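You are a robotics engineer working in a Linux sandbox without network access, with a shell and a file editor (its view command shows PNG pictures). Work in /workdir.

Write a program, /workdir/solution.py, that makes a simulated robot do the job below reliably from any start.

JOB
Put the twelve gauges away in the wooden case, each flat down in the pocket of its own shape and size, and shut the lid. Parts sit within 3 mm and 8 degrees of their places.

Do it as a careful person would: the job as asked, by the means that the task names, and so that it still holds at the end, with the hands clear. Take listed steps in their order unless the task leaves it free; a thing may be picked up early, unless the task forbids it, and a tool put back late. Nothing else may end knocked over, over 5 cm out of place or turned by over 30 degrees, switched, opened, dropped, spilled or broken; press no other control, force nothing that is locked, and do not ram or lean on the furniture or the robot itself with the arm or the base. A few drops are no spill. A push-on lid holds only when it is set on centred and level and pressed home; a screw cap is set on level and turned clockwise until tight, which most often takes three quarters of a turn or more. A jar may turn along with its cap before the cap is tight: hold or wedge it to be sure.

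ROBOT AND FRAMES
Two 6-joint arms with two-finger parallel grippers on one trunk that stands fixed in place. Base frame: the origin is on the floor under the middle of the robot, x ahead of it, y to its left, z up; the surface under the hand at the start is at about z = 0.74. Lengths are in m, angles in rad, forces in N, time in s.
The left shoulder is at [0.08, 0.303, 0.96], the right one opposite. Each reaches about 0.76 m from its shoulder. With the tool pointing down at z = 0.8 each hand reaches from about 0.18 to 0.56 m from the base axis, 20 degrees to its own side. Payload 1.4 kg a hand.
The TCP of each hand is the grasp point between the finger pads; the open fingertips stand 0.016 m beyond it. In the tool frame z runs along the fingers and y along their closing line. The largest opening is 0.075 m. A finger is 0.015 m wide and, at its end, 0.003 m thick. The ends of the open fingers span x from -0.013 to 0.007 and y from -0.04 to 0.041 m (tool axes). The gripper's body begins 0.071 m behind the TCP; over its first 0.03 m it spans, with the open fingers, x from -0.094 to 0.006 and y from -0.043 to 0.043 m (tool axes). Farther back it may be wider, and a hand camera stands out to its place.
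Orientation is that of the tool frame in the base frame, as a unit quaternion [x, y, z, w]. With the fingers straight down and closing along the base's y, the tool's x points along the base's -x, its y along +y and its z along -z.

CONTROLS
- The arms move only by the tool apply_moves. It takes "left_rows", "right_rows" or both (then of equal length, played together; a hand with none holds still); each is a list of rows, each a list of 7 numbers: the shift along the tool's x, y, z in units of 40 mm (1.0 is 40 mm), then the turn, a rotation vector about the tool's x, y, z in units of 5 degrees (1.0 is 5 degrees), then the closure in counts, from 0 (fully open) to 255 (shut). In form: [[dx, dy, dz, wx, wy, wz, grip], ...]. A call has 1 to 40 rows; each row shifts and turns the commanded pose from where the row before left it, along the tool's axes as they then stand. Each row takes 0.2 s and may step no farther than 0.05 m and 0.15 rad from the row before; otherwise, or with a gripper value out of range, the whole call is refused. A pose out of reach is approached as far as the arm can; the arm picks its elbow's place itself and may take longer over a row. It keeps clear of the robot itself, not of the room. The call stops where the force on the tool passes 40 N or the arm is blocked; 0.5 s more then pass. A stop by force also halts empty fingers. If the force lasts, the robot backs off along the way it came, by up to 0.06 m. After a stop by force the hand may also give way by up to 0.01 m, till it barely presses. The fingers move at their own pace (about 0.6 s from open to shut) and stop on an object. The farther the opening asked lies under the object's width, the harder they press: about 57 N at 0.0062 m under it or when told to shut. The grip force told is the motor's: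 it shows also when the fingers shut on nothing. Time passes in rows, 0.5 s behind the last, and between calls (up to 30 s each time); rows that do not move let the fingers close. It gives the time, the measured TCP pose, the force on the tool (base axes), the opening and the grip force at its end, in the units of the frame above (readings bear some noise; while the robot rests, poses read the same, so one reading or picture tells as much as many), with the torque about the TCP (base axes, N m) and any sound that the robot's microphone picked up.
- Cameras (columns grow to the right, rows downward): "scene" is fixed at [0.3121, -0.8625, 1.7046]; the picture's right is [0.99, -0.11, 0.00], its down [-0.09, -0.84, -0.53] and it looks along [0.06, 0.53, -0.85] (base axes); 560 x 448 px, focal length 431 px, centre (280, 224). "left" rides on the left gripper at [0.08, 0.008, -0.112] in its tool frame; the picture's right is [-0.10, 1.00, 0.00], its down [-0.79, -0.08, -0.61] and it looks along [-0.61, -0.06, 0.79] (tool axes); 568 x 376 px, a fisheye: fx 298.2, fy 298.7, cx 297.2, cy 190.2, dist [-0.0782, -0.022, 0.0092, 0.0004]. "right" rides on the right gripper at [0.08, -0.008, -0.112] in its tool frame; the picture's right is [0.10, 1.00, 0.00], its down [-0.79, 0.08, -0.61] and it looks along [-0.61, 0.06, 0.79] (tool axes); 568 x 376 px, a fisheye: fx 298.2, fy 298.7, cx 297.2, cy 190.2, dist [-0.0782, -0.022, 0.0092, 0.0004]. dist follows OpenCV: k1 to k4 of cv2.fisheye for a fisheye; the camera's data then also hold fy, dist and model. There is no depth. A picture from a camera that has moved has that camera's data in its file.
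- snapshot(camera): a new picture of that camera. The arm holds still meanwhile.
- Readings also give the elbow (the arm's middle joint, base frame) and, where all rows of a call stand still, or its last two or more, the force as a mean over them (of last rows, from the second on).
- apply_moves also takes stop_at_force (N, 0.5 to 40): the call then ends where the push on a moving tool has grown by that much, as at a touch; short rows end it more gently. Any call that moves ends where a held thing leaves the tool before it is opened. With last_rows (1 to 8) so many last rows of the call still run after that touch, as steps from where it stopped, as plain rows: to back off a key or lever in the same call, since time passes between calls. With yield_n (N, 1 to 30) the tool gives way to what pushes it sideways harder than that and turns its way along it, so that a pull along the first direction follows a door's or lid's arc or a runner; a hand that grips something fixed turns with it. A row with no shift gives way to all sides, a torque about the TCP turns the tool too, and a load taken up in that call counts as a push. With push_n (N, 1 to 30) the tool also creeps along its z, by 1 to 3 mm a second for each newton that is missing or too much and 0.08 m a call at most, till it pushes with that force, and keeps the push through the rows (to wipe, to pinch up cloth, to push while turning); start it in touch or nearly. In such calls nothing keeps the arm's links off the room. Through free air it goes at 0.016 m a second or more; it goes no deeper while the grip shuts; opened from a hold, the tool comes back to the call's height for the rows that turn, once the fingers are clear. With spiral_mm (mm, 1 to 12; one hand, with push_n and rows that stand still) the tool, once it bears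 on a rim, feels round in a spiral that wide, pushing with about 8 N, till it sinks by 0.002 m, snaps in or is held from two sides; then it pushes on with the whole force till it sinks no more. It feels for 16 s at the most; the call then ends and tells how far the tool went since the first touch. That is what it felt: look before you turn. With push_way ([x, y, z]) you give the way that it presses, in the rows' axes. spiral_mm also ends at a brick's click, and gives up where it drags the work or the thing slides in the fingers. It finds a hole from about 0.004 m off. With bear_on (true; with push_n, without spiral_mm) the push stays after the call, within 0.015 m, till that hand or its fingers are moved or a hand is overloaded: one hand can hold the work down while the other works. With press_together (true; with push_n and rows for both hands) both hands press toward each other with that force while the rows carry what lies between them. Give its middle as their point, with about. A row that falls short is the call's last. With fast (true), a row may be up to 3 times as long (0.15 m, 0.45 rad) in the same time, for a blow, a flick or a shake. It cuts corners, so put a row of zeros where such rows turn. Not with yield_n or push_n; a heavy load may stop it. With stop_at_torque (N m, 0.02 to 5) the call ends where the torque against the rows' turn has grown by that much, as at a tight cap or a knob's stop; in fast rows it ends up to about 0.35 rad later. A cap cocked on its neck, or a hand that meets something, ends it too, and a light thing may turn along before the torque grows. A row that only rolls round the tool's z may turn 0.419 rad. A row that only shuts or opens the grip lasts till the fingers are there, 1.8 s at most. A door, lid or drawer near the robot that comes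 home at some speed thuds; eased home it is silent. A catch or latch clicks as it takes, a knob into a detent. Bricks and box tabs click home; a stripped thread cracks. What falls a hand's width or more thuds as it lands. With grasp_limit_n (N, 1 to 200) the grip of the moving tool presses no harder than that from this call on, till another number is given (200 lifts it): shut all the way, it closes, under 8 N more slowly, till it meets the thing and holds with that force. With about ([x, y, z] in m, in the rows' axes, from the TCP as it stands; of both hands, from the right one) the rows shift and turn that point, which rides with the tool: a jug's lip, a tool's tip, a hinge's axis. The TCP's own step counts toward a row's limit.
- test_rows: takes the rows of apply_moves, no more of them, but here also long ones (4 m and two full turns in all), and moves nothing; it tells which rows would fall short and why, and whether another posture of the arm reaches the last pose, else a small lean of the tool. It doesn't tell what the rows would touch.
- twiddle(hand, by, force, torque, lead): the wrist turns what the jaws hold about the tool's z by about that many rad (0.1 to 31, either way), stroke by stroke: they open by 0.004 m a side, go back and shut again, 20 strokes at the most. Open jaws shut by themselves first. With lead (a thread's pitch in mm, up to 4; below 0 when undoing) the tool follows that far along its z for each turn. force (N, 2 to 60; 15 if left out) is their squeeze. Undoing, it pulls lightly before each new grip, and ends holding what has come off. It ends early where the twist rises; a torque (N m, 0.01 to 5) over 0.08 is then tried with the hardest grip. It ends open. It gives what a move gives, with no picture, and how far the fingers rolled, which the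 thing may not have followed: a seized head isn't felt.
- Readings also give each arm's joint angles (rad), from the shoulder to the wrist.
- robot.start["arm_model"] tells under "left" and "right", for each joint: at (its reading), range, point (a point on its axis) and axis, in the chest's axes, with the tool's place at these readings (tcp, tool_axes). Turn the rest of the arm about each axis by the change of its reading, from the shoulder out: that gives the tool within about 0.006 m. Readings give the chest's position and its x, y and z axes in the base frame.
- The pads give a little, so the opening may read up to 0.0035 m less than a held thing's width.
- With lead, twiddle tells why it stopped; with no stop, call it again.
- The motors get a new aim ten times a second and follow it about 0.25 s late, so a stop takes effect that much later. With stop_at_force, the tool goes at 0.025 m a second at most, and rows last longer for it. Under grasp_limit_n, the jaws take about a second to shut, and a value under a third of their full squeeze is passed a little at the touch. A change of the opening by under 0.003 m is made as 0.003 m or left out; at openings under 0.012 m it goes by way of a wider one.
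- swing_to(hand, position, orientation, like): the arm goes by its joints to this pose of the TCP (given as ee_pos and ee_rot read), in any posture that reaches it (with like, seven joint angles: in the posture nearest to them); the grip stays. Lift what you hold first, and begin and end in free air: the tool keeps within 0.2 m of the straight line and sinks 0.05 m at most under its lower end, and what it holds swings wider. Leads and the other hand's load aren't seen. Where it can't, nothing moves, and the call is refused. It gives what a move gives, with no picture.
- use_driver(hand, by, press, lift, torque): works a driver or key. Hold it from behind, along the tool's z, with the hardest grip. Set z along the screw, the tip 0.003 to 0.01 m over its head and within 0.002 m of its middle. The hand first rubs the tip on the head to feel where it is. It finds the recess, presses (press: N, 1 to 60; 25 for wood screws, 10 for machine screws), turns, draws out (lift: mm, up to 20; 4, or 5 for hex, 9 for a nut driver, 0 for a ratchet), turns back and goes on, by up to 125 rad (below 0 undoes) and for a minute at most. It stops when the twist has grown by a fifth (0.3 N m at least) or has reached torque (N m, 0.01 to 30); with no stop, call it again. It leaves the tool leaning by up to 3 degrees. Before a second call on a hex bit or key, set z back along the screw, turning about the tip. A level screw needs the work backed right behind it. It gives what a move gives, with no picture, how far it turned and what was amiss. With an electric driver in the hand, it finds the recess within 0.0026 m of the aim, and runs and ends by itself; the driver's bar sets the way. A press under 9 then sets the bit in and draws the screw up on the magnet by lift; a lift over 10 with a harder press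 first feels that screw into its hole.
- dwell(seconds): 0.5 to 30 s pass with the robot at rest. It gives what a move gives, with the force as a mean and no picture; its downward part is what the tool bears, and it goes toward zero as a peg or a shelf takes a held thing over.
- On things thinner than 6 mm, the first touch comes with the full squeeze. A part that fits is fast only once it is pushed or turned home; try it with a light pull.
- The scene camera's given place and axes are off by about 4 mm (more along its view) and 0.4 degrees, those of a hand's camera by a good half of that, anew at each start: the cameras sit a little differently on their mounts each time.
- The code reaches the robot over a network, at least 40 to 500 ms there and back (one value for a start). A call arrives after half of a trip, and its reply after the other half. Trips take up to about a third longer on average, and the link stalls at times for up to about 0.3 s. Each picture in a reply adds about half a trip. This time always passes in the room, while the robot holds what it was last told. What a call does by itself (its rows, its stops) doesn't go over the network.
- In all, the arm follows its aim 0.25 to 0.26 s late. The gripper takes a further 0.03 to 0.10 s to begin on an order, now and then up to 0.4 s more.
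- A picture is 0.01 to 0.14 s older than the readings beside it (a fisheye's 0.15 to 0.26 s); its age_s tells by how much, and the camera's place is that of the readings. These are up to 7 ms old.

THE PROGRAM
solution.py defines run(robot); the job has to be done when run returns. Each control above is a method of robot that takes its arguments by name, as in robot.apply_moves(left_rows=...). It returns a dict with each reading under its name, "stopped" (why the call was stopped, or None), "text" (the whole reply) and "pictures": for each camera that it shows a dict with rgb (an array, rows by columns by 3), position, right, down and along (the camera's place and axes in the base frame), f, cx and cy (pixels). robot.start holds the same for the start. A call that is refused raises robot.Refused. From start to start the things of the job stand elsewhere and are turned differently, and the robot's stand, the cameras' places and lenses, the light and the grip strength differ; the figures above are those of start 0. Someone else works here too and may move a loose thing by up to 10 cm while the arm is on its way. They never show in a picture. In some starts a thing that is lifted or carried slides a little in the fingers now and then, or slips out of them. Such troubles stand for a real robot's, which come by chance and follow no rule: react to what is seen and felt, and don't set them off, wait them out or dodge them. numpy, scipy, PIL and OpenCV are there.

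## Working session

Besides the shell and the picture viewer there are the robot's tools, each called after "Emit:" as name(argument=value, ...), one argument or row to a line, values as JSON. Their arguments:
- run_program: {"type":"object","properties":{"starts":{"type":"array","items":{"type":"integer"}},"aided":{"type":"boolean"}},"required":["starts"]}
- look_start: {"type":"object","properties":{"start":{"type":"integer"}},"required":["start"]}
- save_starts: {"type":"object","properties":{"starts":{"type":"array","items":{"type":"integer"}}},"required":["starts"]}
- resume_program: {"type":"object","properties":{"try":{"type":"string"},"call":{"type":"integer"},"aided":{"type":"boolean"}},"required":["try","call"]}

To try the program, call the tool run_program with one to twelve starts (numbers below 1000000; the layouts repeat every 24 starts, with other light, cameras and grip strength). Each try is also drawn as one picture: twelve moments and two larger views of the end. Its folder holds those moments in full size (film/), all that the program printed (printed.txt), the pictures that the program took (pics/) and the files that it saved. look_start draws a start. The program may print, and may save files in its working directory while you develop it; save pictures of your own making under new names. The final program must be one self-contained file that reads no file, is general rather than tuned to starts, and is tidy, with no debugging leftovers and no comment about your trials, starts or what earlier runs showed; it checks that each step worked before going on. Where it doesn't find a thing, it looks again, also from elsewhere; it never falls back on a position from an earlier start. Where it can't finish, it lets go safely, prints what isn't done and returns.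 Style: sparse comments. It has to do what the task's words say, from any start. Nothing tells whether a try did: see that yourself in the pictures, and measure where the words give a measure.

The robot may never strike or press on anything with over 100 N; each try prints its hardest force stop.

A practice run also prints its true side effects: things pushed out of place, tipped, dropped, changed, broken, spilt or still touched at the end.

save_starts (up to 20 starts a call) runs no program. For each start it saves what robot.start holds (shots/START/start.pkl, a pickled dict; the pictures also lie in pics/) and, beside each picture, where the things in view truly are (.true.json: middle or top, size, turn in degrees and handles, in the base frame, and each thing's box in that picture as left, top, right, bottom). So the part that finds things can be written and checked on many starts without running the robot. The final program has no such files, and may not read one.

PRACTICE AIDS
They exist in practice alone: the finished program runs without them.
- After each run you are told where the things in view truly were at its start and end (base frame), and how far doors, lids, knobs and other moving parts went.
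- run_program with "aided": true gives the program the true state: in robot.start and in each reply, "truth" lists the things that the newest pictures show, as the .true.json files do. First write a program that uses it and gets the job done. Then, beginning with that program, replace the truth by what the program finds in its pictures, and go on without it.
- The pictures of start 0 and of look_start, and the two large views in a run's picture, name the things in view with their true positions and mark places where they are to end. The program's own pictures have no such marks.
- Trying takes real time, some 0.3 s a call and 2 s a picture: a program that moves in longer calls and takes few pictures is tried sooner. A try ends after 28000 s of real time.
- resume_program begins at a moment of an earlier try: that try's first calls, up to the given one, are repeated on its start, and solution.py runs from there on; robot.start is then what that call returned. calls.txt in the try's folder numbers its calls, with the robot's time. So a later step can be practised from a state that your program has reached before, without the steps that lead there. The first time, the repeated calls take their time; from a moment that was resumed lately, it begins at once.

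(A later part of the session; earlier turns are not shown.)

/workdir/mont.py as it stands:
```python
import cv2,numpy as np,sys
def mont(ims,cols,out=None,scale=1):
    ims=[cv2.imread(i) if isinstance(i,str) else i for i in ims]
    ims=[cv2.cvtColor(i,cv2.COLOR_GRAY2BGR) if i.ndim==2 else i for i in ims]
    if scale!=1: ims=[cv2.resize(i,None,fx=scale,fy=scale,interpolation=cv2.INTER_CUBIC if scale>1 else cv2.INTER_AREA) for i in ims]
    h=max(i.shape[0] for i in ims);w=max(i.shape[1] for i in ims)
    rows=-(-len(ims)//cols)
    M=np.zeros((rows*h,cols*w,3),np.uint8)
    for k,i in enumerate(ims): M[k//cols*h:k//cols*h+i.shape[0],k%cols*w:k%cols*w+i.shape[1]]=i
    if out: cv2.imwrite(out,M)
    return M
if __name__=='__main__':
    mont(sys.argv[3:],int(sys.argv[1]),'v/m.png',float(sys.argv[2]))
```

Emit:
run_program(
  starts=[108,109,110,111,112,113,114,115,116,117,118,119],
  aided=false,
)

```text
start 108: the program ran to its end; ended at 883 s after 394 calls; force stops 0; side effects: none; picture: runs/020_start108/film.png
truly, at the start (base frame, m): gauge case middle [0.479, -0.057, 0.756], turned -71.0 degrees; long gauge block middle [0.337, 0.359, 0.752], turned -161.0 degrees; medium gauge block middle [0.396, -0.377, 0.752], turned -135.0 degrees; short gauge block middle [0.497, 0.425, 0.752], turned -81.0 degrees; vee block middle [0.375, -0.462, 0.754], turned 153.0 degrees; large ring gauge middle [0.594, -0.337, 0.752], turned -133.0 degrees; medium ring gauge middle [0.26, 0.29, 0.752], turned 97.0 degrees; small ring gauge middle [0.303, -0.309, 0.752], turned -54.0 degrees; hexagon gauge middle [0.401, 0.272, 0.752], turned 41.0 degrees; angle gauge middle [0.287, -0.169, 0.752], turned 99.0 degrees; large master sphere middle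 [0.638, 0.25, 0.761], turned -143.0 degrees; medium master sphere middle [0.665, 0.394, 0.757], turned -163.0 degrees; small master sphere middle [0.423, 0.417, 0.754], turned -127.0 degrees; sphere rest middle [0.53, 0.266, 0.746], turned -90.0 degrees; gauge case lid middle [0.641, -0.001, 0.863], turned to 112.0 degrees (shut 0.0, open 112.0)
truly, at the end (base frame, m): gauge case middle [0.459, -0.053, 0.756], turned -78.0 degrees; long gauge block middle [0.37, 0.04, 0.772], turned 102.0 degrees; medium gauge block middle [0.387, -0.045, 0.772], turned -79.0 degrees; short gauge block middle [0.402, -0.111, 0.772], turned 102.0 degrees; vee block middle [0.42, -0.179, 0.774], turned -78.0 degrees; large ring gauge middle [0.431, 0.056, 0.772], turned -77.0 degrees; medium ring gauge middle [0.449, -0.028, 0.772], turned -37.0 degrees; small ring gauge middle [0.464, -0.099, 0.772], turned 31.0 degrees; hexagon gauge middle [0.482, -0.167, 0.772], turned -78.0 degrees; angle gauge middle [0.547, -0.153, 0.772], turned -78.0 degrees; large master sphere middle [0.502, 0.072, 0.78], turned 99.0 degrees; medium master sphere middle [0.518, -0.004, 0.778], turned 30.0 degrees; small master sphere middle [0.532, -0.074, 0.776], turned -168.0 degrees; sphere rest middle [0.53, 0.266, 0.746], turned -90.0 degrees; gauge case lid middle [0.458, -0.053, 0.798], turned to -0.0 degrees (shut 0.0, open 112.0)
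truly, parts that move: gauge case lid turns from 0 (shut) to 112 (open) degrees: 112 at the start, -0 to 112 on the way, -0 at the end
All twelve gauges are in their pockets and the lid is shut.

start 109: the program ran to its end; ended at 1049 s after 492 calls; force stops 0; side effects: none; picture: runs/020_start109/film.png
truly, at the start (base frame, m): gauge case middle [0.427, 0.014, 0.756], turned -88.0 degrees; long gauge block middle [0.321, 0.366, 0.752], turned 24.0 degrees; medium gauge block middle [0.602, -0.141, 0.752], turned 162.0 degrees; short gauge block middle [0.362, 0.25, 0.752], turned -127.0 degrees; vee block middle [0.481, -0.291, 0.754], turned 176.0 degrees; large ring gauge middle [0.689, -0.173, 0.752], turned -140.0 degrees; medium ring gauge middle [0.643, 0.277, 0.752], turned 83.0 degrees; small ring gauge middle [0.372, -0.403, 0.752], turned 164.0 degrees; hexagon gauge middle [0.466, 0.334, 0.752], turned -161.0 degrees; angle gauge middle [0.55, -0.337, 0.752], turned -27.0 degrees; large master sphere middle [0.458, 0.261, 0.761], turned 179.0 degrees; medium master sphere middle [0.29, 0.289, 0.757], turned -84.0 degrees; small master sphere middle [0.334, 0.441, 0.754], turned 138.0 degrees; sphere rest middle [0.53, 0.316, 0.746], turned -90.0 degrees; gauge case lid middle [0.598, 0.018, 0.863], turned to 112.0 degrees (shut 0.0, open 112.0)
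truly, at the end (base frame, m): gauge case middle [0.427, 0.014, 0.756], turned -88.0 degrees; long gauge block middle [0.356, 0.119, 0.772], turned 91.0 degrees; medium gauge block middle [0.359, 0.034, 0.772], turned -88.0 degrees; short gauge block middle [0.361, -0.034, 0.772], turned -88.0 degrees; vee block middle [0.366, -0.105, 0.774], turned -88.0 degrees; large ring gauge middle [0.419, 0.126, 0.772], turned -139.0 degrees; medium ring gauge middle [0.421, 0.04, 0.772], turned 54.0 degrees; small ring gauge middle [0.423, -0.033, 0.772], turned -90.0 degrees; hexagon gauge middle [0.431, -0.103, 0.772], turned -149.0 degrees; angle gauge middle [0.497, -0.1, 0.772], turned -89.0 degrees; large master sphere middle [0.491, 0.128, 0.78], turned 76.0 degrees; medium master sphere middle [0.494, 0.051, 0.778], turned 157.0 degrees; small master sphere middle [0.496, -0.02, 0.776], turned -42.0 degrees; sphere rest middle [0.53, 0.316, 0.746], turned -90.0 degrees
truly, parts that move: gauge case lid turns from 0 (shut) to 112 (open) degrees: 112 at the start, -0 to 112 on the way, -0 at the end
All twelve gauges are in their pockets and the lid is shut.

start 110: the program ran to its end; ended at 1697 s after 695 calls; force stops 0; side effects: none; picture: runs/020_start110/film.png
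truly, at the start (base frame, m): gauge case middle [0.485, -0.11, 0.756], turned -171.0 degrees; long gauge block middle [0.302, 0.36, 0.752], turned 29.0 degrees; medium gauge block middle [0.295, -0.298, 0.752], turned -143.0 degrees; short gauge block middle [0.173, 0.191, 0.752], turned -158.0 degrees; vee block middle [0.205, -0.249, 0.754], turned 162.0 degrees; large ring gauge middle [0.249, -0.463, 0.752], turned 81.0 degrees; medium ring gauge middle [0.341, 0.276, 0.752], turned 177.0 degrees; small ring gauge middle [0.3, -0.378, 0.752], turned -28.0 degrees; hexagon gauge middle [0.246, 0.277, 0.752], turned 44.0 degrees; angle gauge middle [0.372, -0.29, 0.752], turned 34.0 degrees; large master sphere middle [0.44, 0.402, 0.761], turned 91.0 degrees; medium master sphere middle [0.23, 0.116, 0.757], turned -77.0 degrees; small master sphere middle [0.49, 0.096, 0.754], turned 82.0 degrees; gauge case lid middle [0.512, -0.279, 0.863], turned to 112.0 degrees (shut 0.0, open 112.0); sphere rest middle [0.43, 0.266, 0.746], turned -90.0 degrees
truly, at the end (base frame, m): gauge case middle [0.485, -0.11, 0.756], turned -171.0 degrees; long gauge block middle [0.58, -0.025, 0.772], turned -171.0 degrees; medium gauge block middle [0.495, -0.039, 0.772], turned 9.0 degrees; short gauge block middle [0.429, -0.049, 0.772], turned -171.0 degrees; vee block middle [0.205, -0.249, 0.754], turned 162.0 degrees; large ring gauge middle [0.594, -0.087, 0.772], turned 90.0 degrees; medium ring gauge middle [0.509, -0.1, 0.772], turned 6.0 degrees; small ring gauge middle [0.438, -0.112, 0.772], turned -34.0 degrees; hexagon gauge middle [0.37, -0.129, 0.772], turned 10.0 degrees; angle gauge middle [0.381, -0.193, 0.772], turned -171.0 degrees; large master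 sphere middle [0.607, -0.159, 0.78], turned 114.0 degrees; medium master sphere middle [0.532, -0.17, 0.778], turned -23.0 degrees; small master sphere middle [0.459, -0.184, 0.776], turned 111.0 degrees; sphere rest middle [0.43, 0.266, 0.746], turned -90.0 degrees; gauge case lid middle [0.485, -0.109, 0.798], turned to -0.0 degrees (shut 0.0, open 112.0)
truly, parts that move: gauge case lid turns from 0 (shut) to 112 (open) degrees: 112 at the start, -0 to 112 on the way, -0 at the end
Not done: the vee block is not in its pocket

start 111: the program ran to its end; ended at 1204 s after 539 calls; force stops 0; side effects: none; picture: runs/020_start111/film.png
truly, at the start (base frame, m): gauge case middle [0.54, -0.149, 0.756], turned -76.0 degrees; long gauge block middle [0.341, 0.07, 0.752], turned 133.0 degrees; medium gauge block middle [0.558, -0.44, 0.752], turned 180.0 degrees; short gauge block middle [0.499, 0.255, 0.752], turned -19.0 degrees; vee block middle [0.334, -0.105, 0.754], turned 23.0 degrees; large ring gauge middle [0.337, -0.511, 0.752], turned 161.0 degrees; medium ring gauge middle [0.336, -0.022, 0.752], turned 21.0 degrees; small ring gauge middle [0.53, -0.56, 0.752], turned -108.0 degrees; hexagon gauge middle [0.354, 0.181, 0.752], turned -66.0 degrees; angle gauge middle [0.349, -0.257, 0.752], turned -150.0 degrees; large master sphere middle [0.64, 0.297, 0.761], turned 75.0 degrees; medium master sphere middle [0.737, 0.174, 0.757], turned 121.0 degrees; small master sphere middle [0.479, 0.081, 0.754], turned -96.0 degrees; gauge case lid middle [0.706, -0.109, 0.863], turned to 112.0 degrees (shut 0.0, open 112.0); display unit middle [0.467, 0.712, 0.762], turned -94.0 degrees; test ball middle [0.541, 0.712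, 0.764], turned -90.0 degrees
truly, at the end (base frame, m): gauge case middle [0.514, -0.162, 0.756], turned -90.0 degrees; long gauge block middle [0.445, -0.054, 0.772], turned 91.0 degrees; medium gauge block middle [0.445, -0.14, 0.772], turned 90.0 degrees; short gauge block middle [0.446, -0.207, 0.772], turned -90.0 degrees; vee block middle [0.451, -0.278, 0.774], turned -90.0 degrees; large ring gauge middle [0.508, -0.05, 0.772], turned -35.0 degrees; medium ring gauge middle [0.508, -0.136, 0.772], turned -85.0 degrees; small ring gauge middle [0.509, -0.208, 0.772], turned -93.0 degrees; hexagon gauge middle [0.514, -0.278, 0.772], turned -150.0 degrees; angle gauge middle [0.58, -0.277, 0.772], turned -90.0 degrees; large master sphere middle [0.581, -0.049, 0.78], turned 45.0 degrees; medium master sphere middle [0.806, 0.259, 0.757], turned 165.0 degrees; small master sphere middle [0.582, -0.197, 0.776], turned -12.0 degrees; gauge case lid middle [0.513, -0.162, 0.798], turned to -0.0 degrees (shut 0.0, open 112.0)
truly, parts that move: gauge case lid turns from 0 (shut) to 112 (open) degrees: 112 at the start, -0 to 112 on the way, -0 at the end
Not done: the medium master sphere is not in its pocket

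start 112: the program ran to its end; ended at 946 s after 443 calls; force stops 0; side effects: none; picture: runs/020_start112/film.png
truly, at the start (base frame, m): gauge case middle [0.465, -0.148, 0.756], turned -92.0 degrees; long gauge block middle [0.416, 0.057, 0.752], turned -168.0 degrees; medium gauge block middle [0.362, -0.448, 0.752], turned -26.0 degrees; short gauge block middle [0.332, 0.102, 0.752], turned -113.0 degrees; vee block middle [0.548, -0.57, 0.754], turned 105.0 degrees; large ring gauge middle [0.639, -0.328, 0.752], turned 20.0 degrees; medium ring gauge middle [0.37, 0.286, 0.752], turned -67.0 degrees; small ring gauge middle [0.441, -0.439, 0.752], turned -173.0 degrees; hexagon gauge middle [0.513, 0.126, 0.752], turned -71.0 degrees; angle gauge middle [0.391, -0.605, 0.752], turned 2.0 degrees; large master sphere middle [0.674, 0.23, 0.761], turned -143.0 degrees; medium master sphere middle [0.426, 0.142, 0.757], turned 92.0 degrees; small master sphere middle [0.47, 0.269, 0.754], turned -133.0 degrees; gauge case lid middle [0.636, -0.154, 0.863], turned to 112.0 degrees (shut 0.0, open 112.0); sphere rest middle [0.58, 0.166, 0.746], turned -90.0 degrees
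truly, at the end (base frame, m): gauge case middle [0.466, -0.148, 0.756], turned -92.0 degrees; long gauge block middle [0.402, -0.037, 0.772], turned 88.0 degrees; medium gauge block middle [0.398, -0.123, 0.772], turned 88.0 degrees; short gauge block middle [0.396, -0.19, 0.772], turned -91.0 degrees; vee block middle [0.397, -0.261, 0.774], turned 88.0 degrees; large ring gauge middle [0.465, -0.036, 0.772], turned 154.0 degrees; medium ring gauge middle [0.461, -0.121, 0.772], turned -113.0 degrees; small ring gauge middle [0.459, -0.193, 0.772], turned -69.0 degrees; hexagon gauge middle [0.462, -0.264, 0.772], turned -92.0 degrees; angle gauge middle [0.527, -0.267, 0.772], turned -93.0 degrees; large master sphere middle [0.538, -0.039, 0.78], turned -174.0 degrees; medium master sphere middle [0.534, -0.115, 0.778], turned 177.0 degrees; small master sphere middle [0.531, -0.186, 0.776], turned -150.0 degrees; gauge case lid middle [0.465, -0.148, 0.798], turned to -0.0 degrees (shut 0.0, open 112.0)
truly, parts that move: gauge case lid turns from 0 (shut) to 112 (open) degrees: 112 at the start, -0 to 112 on the way, -0 at the end
All twelve gauges are in their pockets and the lid is shut.

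start 113: the program ran to its end; ended at 995 s after 445 calls; force stops 0; side effects: none; picture: runs/020_start113/film.png
truly, at the start (base frame, m): gauge case middle [0.524, -0.091, 0.756], turned -167.0 degrees; long gauge block middle [0.631, 0.341, 0.752], turned 93.0 degrees; medium gauge block middle [0.611, -0.346, 0.752], turned 82.0 degrees; short gauge block middle [0.474, 0.319, 0.752], turned -7.0 degrees; vee block middle [0.328, -0.296, 0.754], turned 115.0 degrees; large ring gauge middle [0.441, -0.374, 0.752], turned -62.0 degrees; medium ring gauge middle [0.408, 0.135, 0.752], turned -167.0 degrees; small ring gauge middle [0.453, -0.456, 0.752], turned -77.0 degrees; hexagon gauge middle [0.323, 0.169, 0.752], turned -163.0 degrees; angle gauge middle [0.332, -0.528, 0.752], turned 136.0 degrees; large master sphere middle [0.372, 0.311, 0.761], turned 168.0 degrees; medium master sphere middle [0.491, 0.131, 0.757], turned -130.0 degrees; small master sphere middle [0.653, 0.186, 0.754], turned -123.0 degrees; sphere rest middle [0.58, 0.216, 0.746], turned -90.0 degrees; gauge case lid middle [0.563, -0.258, 0.863], turned to 112.0 degrees (shut 0.0, open 112.0)
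truly, at the end (base frame, m): gauge case middle [0.524, -0.091, 0.756], turned -167.0 degrees; long gauge block middle [0.614, 0.0, 0.772], turned 13.0 degrees; medium gauge block middle [0.53, -0.019, 0.772], turned 13.0 degrees; short gauge block middle [0.464, -0.035, 0.772], turned 13.0 degrees; vee block middle [0.396, -0.056, 0.774], turned -167.0 degrees; large ring gauge middle [0.632, -0.06, 0.772], turned -109.0 degrees; medium ring gauge middle [0.547, -0.08, 0.772], turned 175.0 degrees; small ring gauge middle [0.478, -0.096, 0.772], turned 56.0 degrees; hexagon gauge middle [0.41, -0.118, 0.772], turned 73.0 degrees; angle gauge middle [0.425, -0.182, 0.772], turned -167.0 degrees; large master sphere middle [0.647, -0.132, 0.78], turned 120.0 degrees; medium master sphere middle [0.573, -0.149, 0.778], turned -61.0 degrees; small master sphere middle [0.505, -0.166, 0.776], turned -155.0 degrees; gauge case lid middle [0.524, -0.09, 0.798], turned to -0.0 degrees (shut 0.0, open 112.0)
truly, parts that move: gauge case lid turns from 0 (shut) to 112 (open) degrees: 112 at the start, -0 to 112 on the way, -0 at the end
All twelve gauges are in their pockets and the lid is shut.

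start 114: the program ran to its end; ended at 888 s after 380 calls; force stops 0; side effects: none; picture: runs/020_start114/film.png
truly, at the start (base frame, m): gauge case middle [0.465, 0.061, 0.756], turned -81.0 degrees; long gauge block middle [0.456, 0.343, 0.752], turned -3.0 degrees; medium gauge block middle [0.486, -0.279, 0.752], turned -13.0 degrees; short gauge block middle [0.35, 0.528, 0.752], turned 73.0 degrees; vee block middle [0.398, -0.214, 0.754], turned -127.0 degrees; large ring gauge middle [0.598, -0.205, 0.752], turned 21.0 degrees; medium ring gauge middle [0.341, 0.433, 0.752], turned 156.0 degrees; small ring gauge middle [0.508, -0.202, 0.752], turned -102.0 degrees; hexagon gauge middle [0.542, 0.5, 0.752], turned 75.0 degrees; angle gauge middle [0.358, -0.366, 0.752], turned 111.0 degrees; large master sphere middle [0.365, 0.292, 0.761], turned 105.0 degrees; medium master sphere middle [0.504, 0.351, 0.757], turned -51.0 degrees; small master sphere middle [0.409, 0.498, 0.754], turned -64.0 degrees; sphere rest middle [0.565, 0.344, 0.746], turned -103.0 degrees
truly, at the end (base frame, m): gauge case middle [0.465, 0.061, 0.756], turned -81.0 degrees; long gauge block middle [0.38, 0.156, 0.772], turned -80.0 degrees; medium gauge block middle [0.395, 0.072, 0.772], turned 99.0 degrees; short gauge block middle [0.405, 0.006, 0.772], turned -81.0 degrees; vee block middle [0.42, -0.065, 0.774], turned -80.0 degrees; large ring gauge middle [0.442, 0.172, 0.772], turned 65.0 degrees; medium ring gauge middle [0.456, 0.086, 0.772], turned 31.0 degrees; small ring gauge middle [0.468, 0.015, 0.772], turned 72.0 degrees; hexagon gauge middle [0.484, -0.054, 0.772], turned -141.0 degrees; angle gauge middle [0.549,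 -0.042, 0.772], turned -80.0 degrees; large master sphere middle [0.513, 0.183, 0.78], turned 9.0 degrees; medium master sphere middle [0.525, 0.108, 0.778], turned -170.0 degrees; small master sphere middle [0.539, 0.037, 0.776], turned 127.0 degrees; sphere rest middle [0.565, 0.344, 0.746], turned -103.0 degrees; gauge case lid middle [0.464, 0.061, 0.798], turned to -0.0 degrees (shut 0.0, open 112.0)
truly, parts that move: gauge case lid turns from 0 (shut) to 112 (open) degrees: 112 at the start, -0 to 112 on the way, -0 at the end
All twelve gauges are in their pockets and the lid is shut.

start 115: the program ran to its end; ended at 1209 s after 530 calls; force stops 0; side effects: none; picture: runs/020_start115/film.png
truly, at the start (base frame, m): gauge case middle [0.638, -0.336, 0.756], turned 96.0 degrees; long gauge block middle [0.335, 0.094, 0.752], turned -91.0 degrees; medium gauge block middle [0.532, -0.611, 0.752], turned 103.0 degrees; short gauge block middle [0.397, 0.056, 0.752], turned -38.0 degrees; vee block middle [0.363, -0.26, 0.754], turned 36.0 degrees; large ring gauge middle [0.455, -0.461, 0.752], turned -83.0 degrees; medium ring gauge middle [0.46, -0.051, 0.752], turned -77.0 degrees; small ring gauge middle [0.369, -0.694, 0.752], turned -89.0 degrees; hexagon gauge middle [0.352, -0.13, 0.752], turned -128.0 degrees; angle gauge middle [0.393, -0.587, 0.752], turned -142.0 degrees; large master sphere middle [0.533, 0.143, 0.761], turned 13.0 degrees; medium master sphere middle [0.713, 0.049, 0.757], turned 134.0 degrees; small master sphere middle [0.436, 0.145, 0.754], turned -115.0 degrees; gauge case lid middle [0.468, -0.353, 0.863], turned to 112.0 degrees (shut 0.0, open 112.0); display unit middle [0.467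, 0.562, 0.762], turned -94.0 degrees; test ball middle [0.541, 0.562, 0.764], turned -90.0 degrees
truly, at the end (base frame, m): gauge case middle [0.638, -0.336, 0.756], turned 96.0 degrees; long gauge block middle [0.717, -0.436, 0.772], turned -84.0 degrees; medium gauge block middle [0.708, -0.351, 0.772], turned 96.0 degrees; short gauge block middle [0.701, -0.284, 0.772], turned -85.0 degrees; vee block middle [0.69, -0.214, 0.774], turned 95.0 degrees; large ring gauge middle [0.655, -0.447, 0.772], turned -7.0 degrees; medium ring gauge middle [0.645, -0.361, 0.772], turned -128.0 degrees; small ring gauge middle [0.638, -0.289, 0.772], turned -53.0 degrees; hexagon gauge middle [0.626, -0.221, 0.772], turned -24.0 degrees; angle gauge middle [0.561, -0.226, 0.772], turned 96.0 degrees; large master sphere middle [0.583, -0.454, 0.78], turned 65.0 degrees; medium master sphere middle [0.575, -0.379, 0.778], turned 147.0 degrees; small master sphere middle [0.567, -0.307, 0.776], turned -57.0 degrees; gauge case lid middle [0.638, -0.336, 0.798], turned to -0.0 degrees (shut 0.0, open 112.0)
truly, parts that move: gauge case lid turns from 0 (shut) to 112 (open) degrees: 112 at the start, -0 to 112 on the way, -0 at the end
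All twelve gauges are in their pockets and the lid is shut.

start 116: the program ran to its end; ended at 1133 s after 530 calls; force stops 0; side effects: none; picture: runs/020_start116/film.png
truly, at the start (base frame, m): gauge case middle [0.429, -0.08, 0.756], turned -100.0 degrees; long gauge block middle [0.618, 0.189, 0.752], turned -42.0 degrees; medium gauge block middle [0.452, -0.436, 0.752], turned -176.0 degrees; short gauge block middle [0.294, 0.167, 0.752], turned -109.0 degrees; vee block middle [0.39, -0.318, 0.754], turned -57.0 degrees; large ring gauge middle [0.431, -0.571, 0.752], turned -24.0 degrees; medium ring gauge middle [0.286, 0.247, 0.752], turned 111.0 degrees; small ring gauge middle [0.632, -0.24, 0.752], turned -65.0 degrees; hexagon gauge middle [0.359, 0.22, 0.752], turned 167.0 degrees; angle gauge middle [0.257, -0.098, 0.752], turned 83.0 degrees; large master sphere middle [0.521, 0.222, 0.773], turned -93.0 degrees; medium master sphere middle [0.618, 0.34, 0.757], turned -151.0 degrees; small master sphere middle [0.464, 0.356, 0.754], turned 6.0 degrees; sphere rest middle [0.541, 0.219, 0.746], turned -89.0 degrees; gauge case lid middle [0.598, -0.11, 0.863], turned to 112.0 degrees (shut 0.0, open 112.0)
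truly, at the end (base frame, m): gauge case middle [0.429, -0.08, 0.756], turned -100.0 degrees; long gauge block middle [0.381, 0.038, 0.772], turned -101.0 degrees; medium gauge block middle [0.366, -0.047, 0.772], turned -100.0 degrees; short gauge block middle [0.354, -0.113, 0.772], turned 80.0 degrees; vee block middle [0.345, -0.183, 0.774], turned 80.0 degrees; large ring gauge middle [0.444, 0.031, 0.772], turned -110.0 degrees; medium ring gauge middle [0.429, -0.053, 0.772], turned -20.0 degrees; small ring gauge middle [0.416, -0.125, 0.772], turned -45.0 degrees; hexagon gauge middle [0.409, -0.194, 0.772], turned 140.0 degrees; angle gauge middle [0.474, -0.206, 0.772], turned -100.0 degrees; large master sphere middle [0.515, 0.019, 0.78], turned 126.0 degrees; medium master sphere middle [0.504, -0.057, 0.778], turned 57.0 degrees; small master sphere middle [0.49, -0.129, 0.776], turned -32.0 degrees; gauge case lid middle [0.429, -0.08, 0.798], turned to -0.0 degrees (shut 0.0, open 112.0); sphere rest middle [0.541, 0.219, 0.746], turned -89.0 degrees
truly, parts that move: gauge case lid turns from 0 (shut) to 112 (open) degrees: 112 at the start, -0 to 112 on the way, -0 at the end
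All twelve gauges are in their pockets and the lid is shut.

start 117: the program ran to its end; ended at 1422 s after 615 calls; force stops 0; side effects: none; picture: runs/020_start117/film.png
truly, at the start (base frame, m): gauge case middle [0.634, -0.007, 0.756], turned 175.0 degrees; long gauge block middle [0.393, 0.223, 0.752], turned 4.0 degrees; medium gauge block middle [0.53, -0.173, 0.752], turned 145.0 degrees; short gauge block middle [0.393, 0.291, 0.752], turned 15.0 degrees; vee block middle [0.456, -0.346, 0.754], turned -52.0 degrees; large ring gauge middle [0.605, -0.339, 0.752], turned -177.0 degrees; medium ring gauge middle [0.547, 0.431, 0.752], turned -99.0 degrees; small ring gauge middle [0.329, -0.271, 0.752], turned -161.0 degrees; hexagon gauge middle [0.337, 0.362, 0.752], turned -177.0 degrees; angle gauge middle [0.332, -0.154, 0.752], turned -23.0 degrees; large master sphere middle [0.48, 0.315, 0.761], turned 97.0 degrees; medium master sphere middle [0.473, 0.392, 0.757], turned -25.0 degrees; small master sphere middle [0.334, 0.155, 0.754], turned -37.0 degrees; sphere rest middle [0.58, 0.266, 0.746], turned -90.0 degrees; gauge case lid middle [0.618, -0.177, 0.863], turned to 112.0 degrees (shut 0.0, open 112.0)
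truly, at the end (base frame, m): gauge case middle [0.638, -0.008, 0.756], turned 174.0 degrees; long gauge block middle [0.751, 0.05, 0.772], turned -6.0 degrees; medium gauge block middle [0.666, 0.058, 0.772], turned 174.0 degrees; short gauge block middle [0.6, 0.064, 0.772], turned -6.0 degrees; vee block middle [0.529, 0.067, 0.774], turned -5.0 degrees; large ring gauge middle [0.749, -0.013, 0.772], turned -152.0 degrees; medium ring gauge middle [0.664, -0.005, 0.772], turned -148.0 degrees; small ring gauge middle [0.592, 0.002, 0.772], turned 162.0 degrees; hexagon gauge middle [0.523, 0.003, 0.772], turned -125.0 degrees; angle gauge middle [0.516, -0.063, 0.772], turned 175.0 degrees; large master sphere middle [0.742, -0.086, 0.78], turned 36.0 degrees; medium master sphere middle [0.666, -0.08, 0.778], turned -115.0 degrees; small master sphere middle [0.595, -0.074, 0.776], turned 140.0 degrees
truly, parts that move: gauge case lid turns from 0 (shut) to 112 (open) degrees: 112 at the start, -0 to 112 on the way, -0 at the end
All twelve gauges are in their pockets and the lid is shut.

start 118: the program ran to its end; ended at 1586 s after 653 calls; force stops 0; side effects: none; picture: runs/020_start118/film.png
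truly, at the start (base frame, m): gauge case middle [0.419, -0.117, 0.756], turned -90.0 degrees; long gauge block middle [0.246, 0.057, 0.752], turned -23.0 degrees; medium gauge block middle [0.619, -0.219, 0.752], turned 92.0 degrees; short gauge block middle [0.652, -0.019, 0.752], turned 93.0 degrees; vee block middle [0.31, -0.454, 0.754], turned 73.0 degrees; large ring gauge middle [0.251, -0.339, 0.752], turned 137.0 degrees; medium ring gauge middle [0.229, 0.209, 0.752], turned -107.0 degrees; small ring gauge middle [0.27, -0.526, 0.752], turned -34.0 degrees; hexagon gauge middle [0.338, 0.345, 0.752], turned -96.0 degrees; angle gauge middle [0.252, -0.244, 0.752], turned -132.0 degrees; large master sphere middle [0.316, 0.254, 0.761], turned 150.0 degrees; medium master sphere middle [0.353, 0.168, 0.757], turned -112.0 degrees; small master sphere middle [0.401, 0.237, 0.754], turned -114.0 degrees; gauge case lid middle [0.59, -0.117, 0.863], turned to 112.0 degrees (shut 0.0, open 112.0); sphere rest middle [0.48, 0.216, 0.746], turned -90.0 degrees
truly, at the end (base frame, m): gauge case middle [0.418, -0.114, 0.756], turned -91.0 degrees; long gauge block middle [0.353, -0.005, 0.772], turned -91.0 degrees; medium gauge block middle [0.35, -0.091, 0.772], turned -91.0 degrees; short gauge block middle [0.349, -0.158, 0.772], turned -92.0 degrees; vee block middle [0.35, -0.229, 0.774], turned 89.0 degrees; large ring gauge middle [0.416, -0.003, 0.772], turned -70.0 degrees; medium ring gauge middle [0.414, -0.089, 0.772], turned 133.0 degrees; small ring gauge middle [0.411, -0.16, 0.772], turned 55.0 degrees; hexagon gauge middle [0.414, -0.23, 0.772], turned -152.0 degrees; angle gauge middle [0.481, -0.232, 0.772], turned -91.0 degrees;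 large master sphere middle [0.487, -0.003, 0.78], turned 29.0 degrees; medium master sphere middle [0.486, -0.081, 0.778], turned -51.0 degrees; small master sphere middle [0.485, -0.152, 0.776], turned -61.0 degrees; gauge case lid middle [0.417, -0.114, 0.798], turned to -0.0 degrees (shut 0.0, open 112.0); sphere rest middle [0.48, 0.216, 0.746], turned -90.0 degrees
truly, parts that move: gauge case lid turns from 0 (shut) to 112 (open) degrees: 112 at the start, -0 to 112 on the way, -0 at the end
All twelve gauges are in their pockets and the lid is shut.

start 119: the program ran to its end; ended at 934 s after 446 calls; force stops 0; side effects: none; picture: runs/020_start119/film.png
truly, at the start (base frame, m): gauge case middle [0.455, -0.088, 0.756], turned -89.0 degrees; long gauge block middle [0.627, 0.39, 0.752], turned 13.0 degrees; medium gauge block middle [0.737, -0.168, 0.752], turned 10.0 degrees; short gauge block middle [0.334, 0.168, 0.752], turned 44.0 degrees; vee block middle [0.46, -0.392, 0.754], turned 77.0 degrees; large ring gauge middle [0.626, -0.409, 0.752], turned 137.0 degrees; medium ring gauge middle [0.434, 0.277, 0.752], turned 117.0 degrees; small ring gauge middle [0.407, -0.545, 0.752], turned 49.0 degrees; hexagon gauge middle [0.391, 0.406, 0.752], turned -152.0 degrees; angle gauge middle [0.356, -0.4, 0.752], turned 69.0 degrees; large master sphere middle [0.531, 0.195, 0.773], turned 154.0 degrees; medium master sphere middle [0.719, 0.113, 0.757], turned 117.0 degrees; small master sphere middle [0.553, 0.37, 0.754], turned 140.0 degrees; sphere rest middle [0.541, 0.209, 0.746], turned -106.0 degrees; gauge case lid middle [0.626, -0.084, 0.863], turned to 112.0 degrees (shut 0.0, open 112.0)
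truly, at the end (base frame, m): gauge case middle [0.456, -0.088, 0.756], turned -89.0 degrees; long gauge block middle [0.385, 0.019, 0.772], turned -89.0 degrees; medium gauge block middle [0.737, -0.168, 0.752], turned 10.0 degrees; short gauge block middle [0.388, -0.134, 0.772], turned -89.0 degrees; vee block middle [0.394, -0.205, 0.774], turned 91.0 degrees; large ring gauge middle [0.448, 0.024, 0.772], turned -155.0 degrees; medium ring gauge middle [0.451, -0.063, 0.772], turned -30.0 degrees; small ring gauge middle [0.451, -0.134, 0.772], turned 112.0 degrees; hexagon gauge middle [0.458, -0.204, 0.772], turned 91.0 degrees; angle gauge middle [0.524, -0.203, 0.772], turned -89.0 degrees; large master sphere middle [0.522, 0.025, 0.78], turned 6.0 degrees; medium master sphere middle [0.522, -0.05, 0.778], turned 101.0 degrees; small master sphere middle [0.524, -0.123, 0.776], turned 23.0 degrees; sphere rest middle [0.541, 0.209, 0.746], turned -106.0 degrees; gauge case lid middle [0.455, -0.088, 0.798], turned to -0.0 degrees (shut 0.0, open 112.0)
truly, parts that move: gauge case lid turns from 0 (shut) to 112 (open) degrees: 112 at the start, -0 to 112 on the way, -0 at the end
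Not done: the medium gauge block is not in its pocket
```

```bash
cd /workdir; cat pv.py; for s in 110 111 119; do ls runs/020_start$s | head; ls runs/020_start$s/pics | wc -l; done; sed -n 1,12p runs/020_start110/calls.txt | cut -c1-200; ls runs/020_start110/pics | head -8
```

```text
"""pv.py run t0 t1 [cam] [step]: the program's pictures between two times"""
import sys,glob,cv2,os
from mont import mont
run,a,b=sys.argv[1],float(sys.argv[2]),float(sys.argv[3]);cam=sys.argv[4] if len(sys.argv)>4 else '';step=int(sys.argv[5]) if len(sys.argv)>5 else 1
T={int(l.split()[0]):float(l.split()[1]) for l in open(f'runs/{run}/calls.txt')}
ims=[]
for f in sorted(glob.glob(f'runs/{run}/pics/*{cam}.png')):
    k=int(os.path.basename(f).split('_')[0]);t=T.get(k-1,0)
    if a<=t<=b:
        im=cv2.resize(cv2.imread(f),(300,200),interpolation=cv2.INTER_AREA);cv2.putText(im,'%s %.0f'%(os.path.basename(f)[:-4],t),(4,14),0,.45,(0,255,255));ims.append(im)
ims=ims[::step];print(len(ims));mont(ims,6,'v/m.png')
calls.txt
film
film.png
pics
printed.txt
solution.py
334
calls.txt
film
film.png
pics
printed.txt
solution.py
258
calls.txt
film
film.png
pics
printed.txt
solution.py
224
1 1.0 s swing_to
2 2.0 s swing_to
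3 10.7 s apply_moves
4 13.6 s apply_moves
5 13.8 s snapshot
6 19.4 s apply_moves
7 20.7 s dwell
8 20.9 s snapshot
9 26.5 s apply_moves
10 27.7 s dwell
11 27.9 s snapshot
12 35.9 s apply_moves
000_left.json
000_left.png
000_right.json
000_right.png
000_scene.json
000_scene.png
006_scene.json
006_scene.png
```

View /workdir/runs/020_start110/film.png

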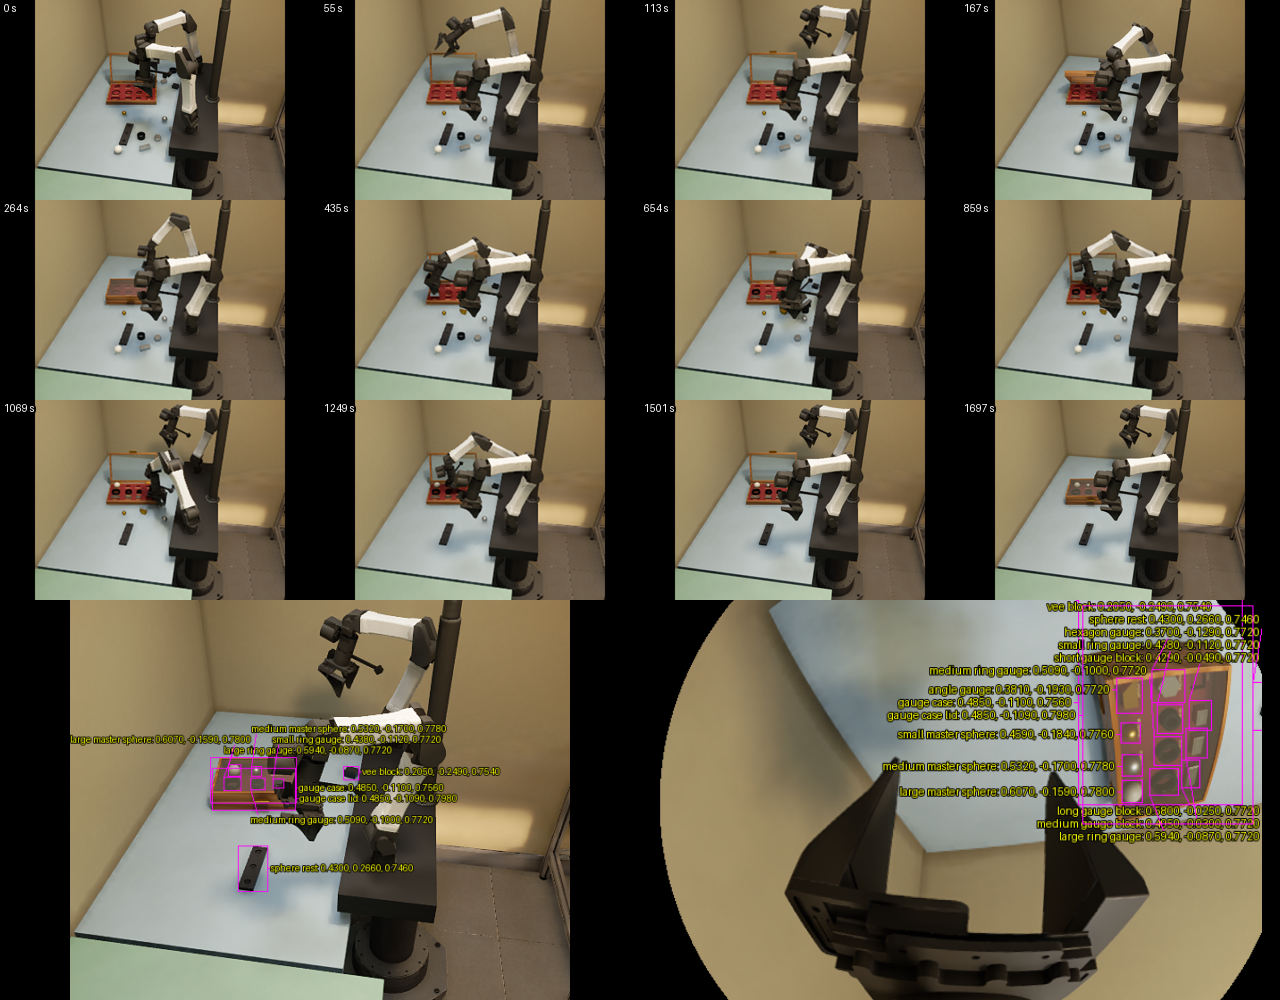

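Emit:
save_starts(
  starts=[110,111,119],
)

```text
shots/110: start.pkl, pics/000_scene.true.json, pics/000_right.true.json, pics/000_left.true.json
shots/111: start.pkl, pics/000_scene.true.json, pics/000_right.true.json, pics/000_left.true.json
shots/119: start.pkl, pics/000_scene.true.json, pics/000_right.true.json, pics/000_left.true.json
```

```bash
cd /workdir && cat runs/020_start110/pics/009_*.json; cat ld.py; python3 pv.py 020_start110 0 280
```

```text
import json,pickle,numpy as np
def truth(i):
    T={}
    for c in ('scene','left','right'):
        for t in json.load(open(f'shots/{i}/pics/000_{c}.true.json'))['things']: T[t['name']]=t
    return T
def start(i): return pickle.load(open(f'shots/{i}/start.pkl','rb'))
35cat: 'runs/020_start110/pics/009_*.json': No such file or directory
```

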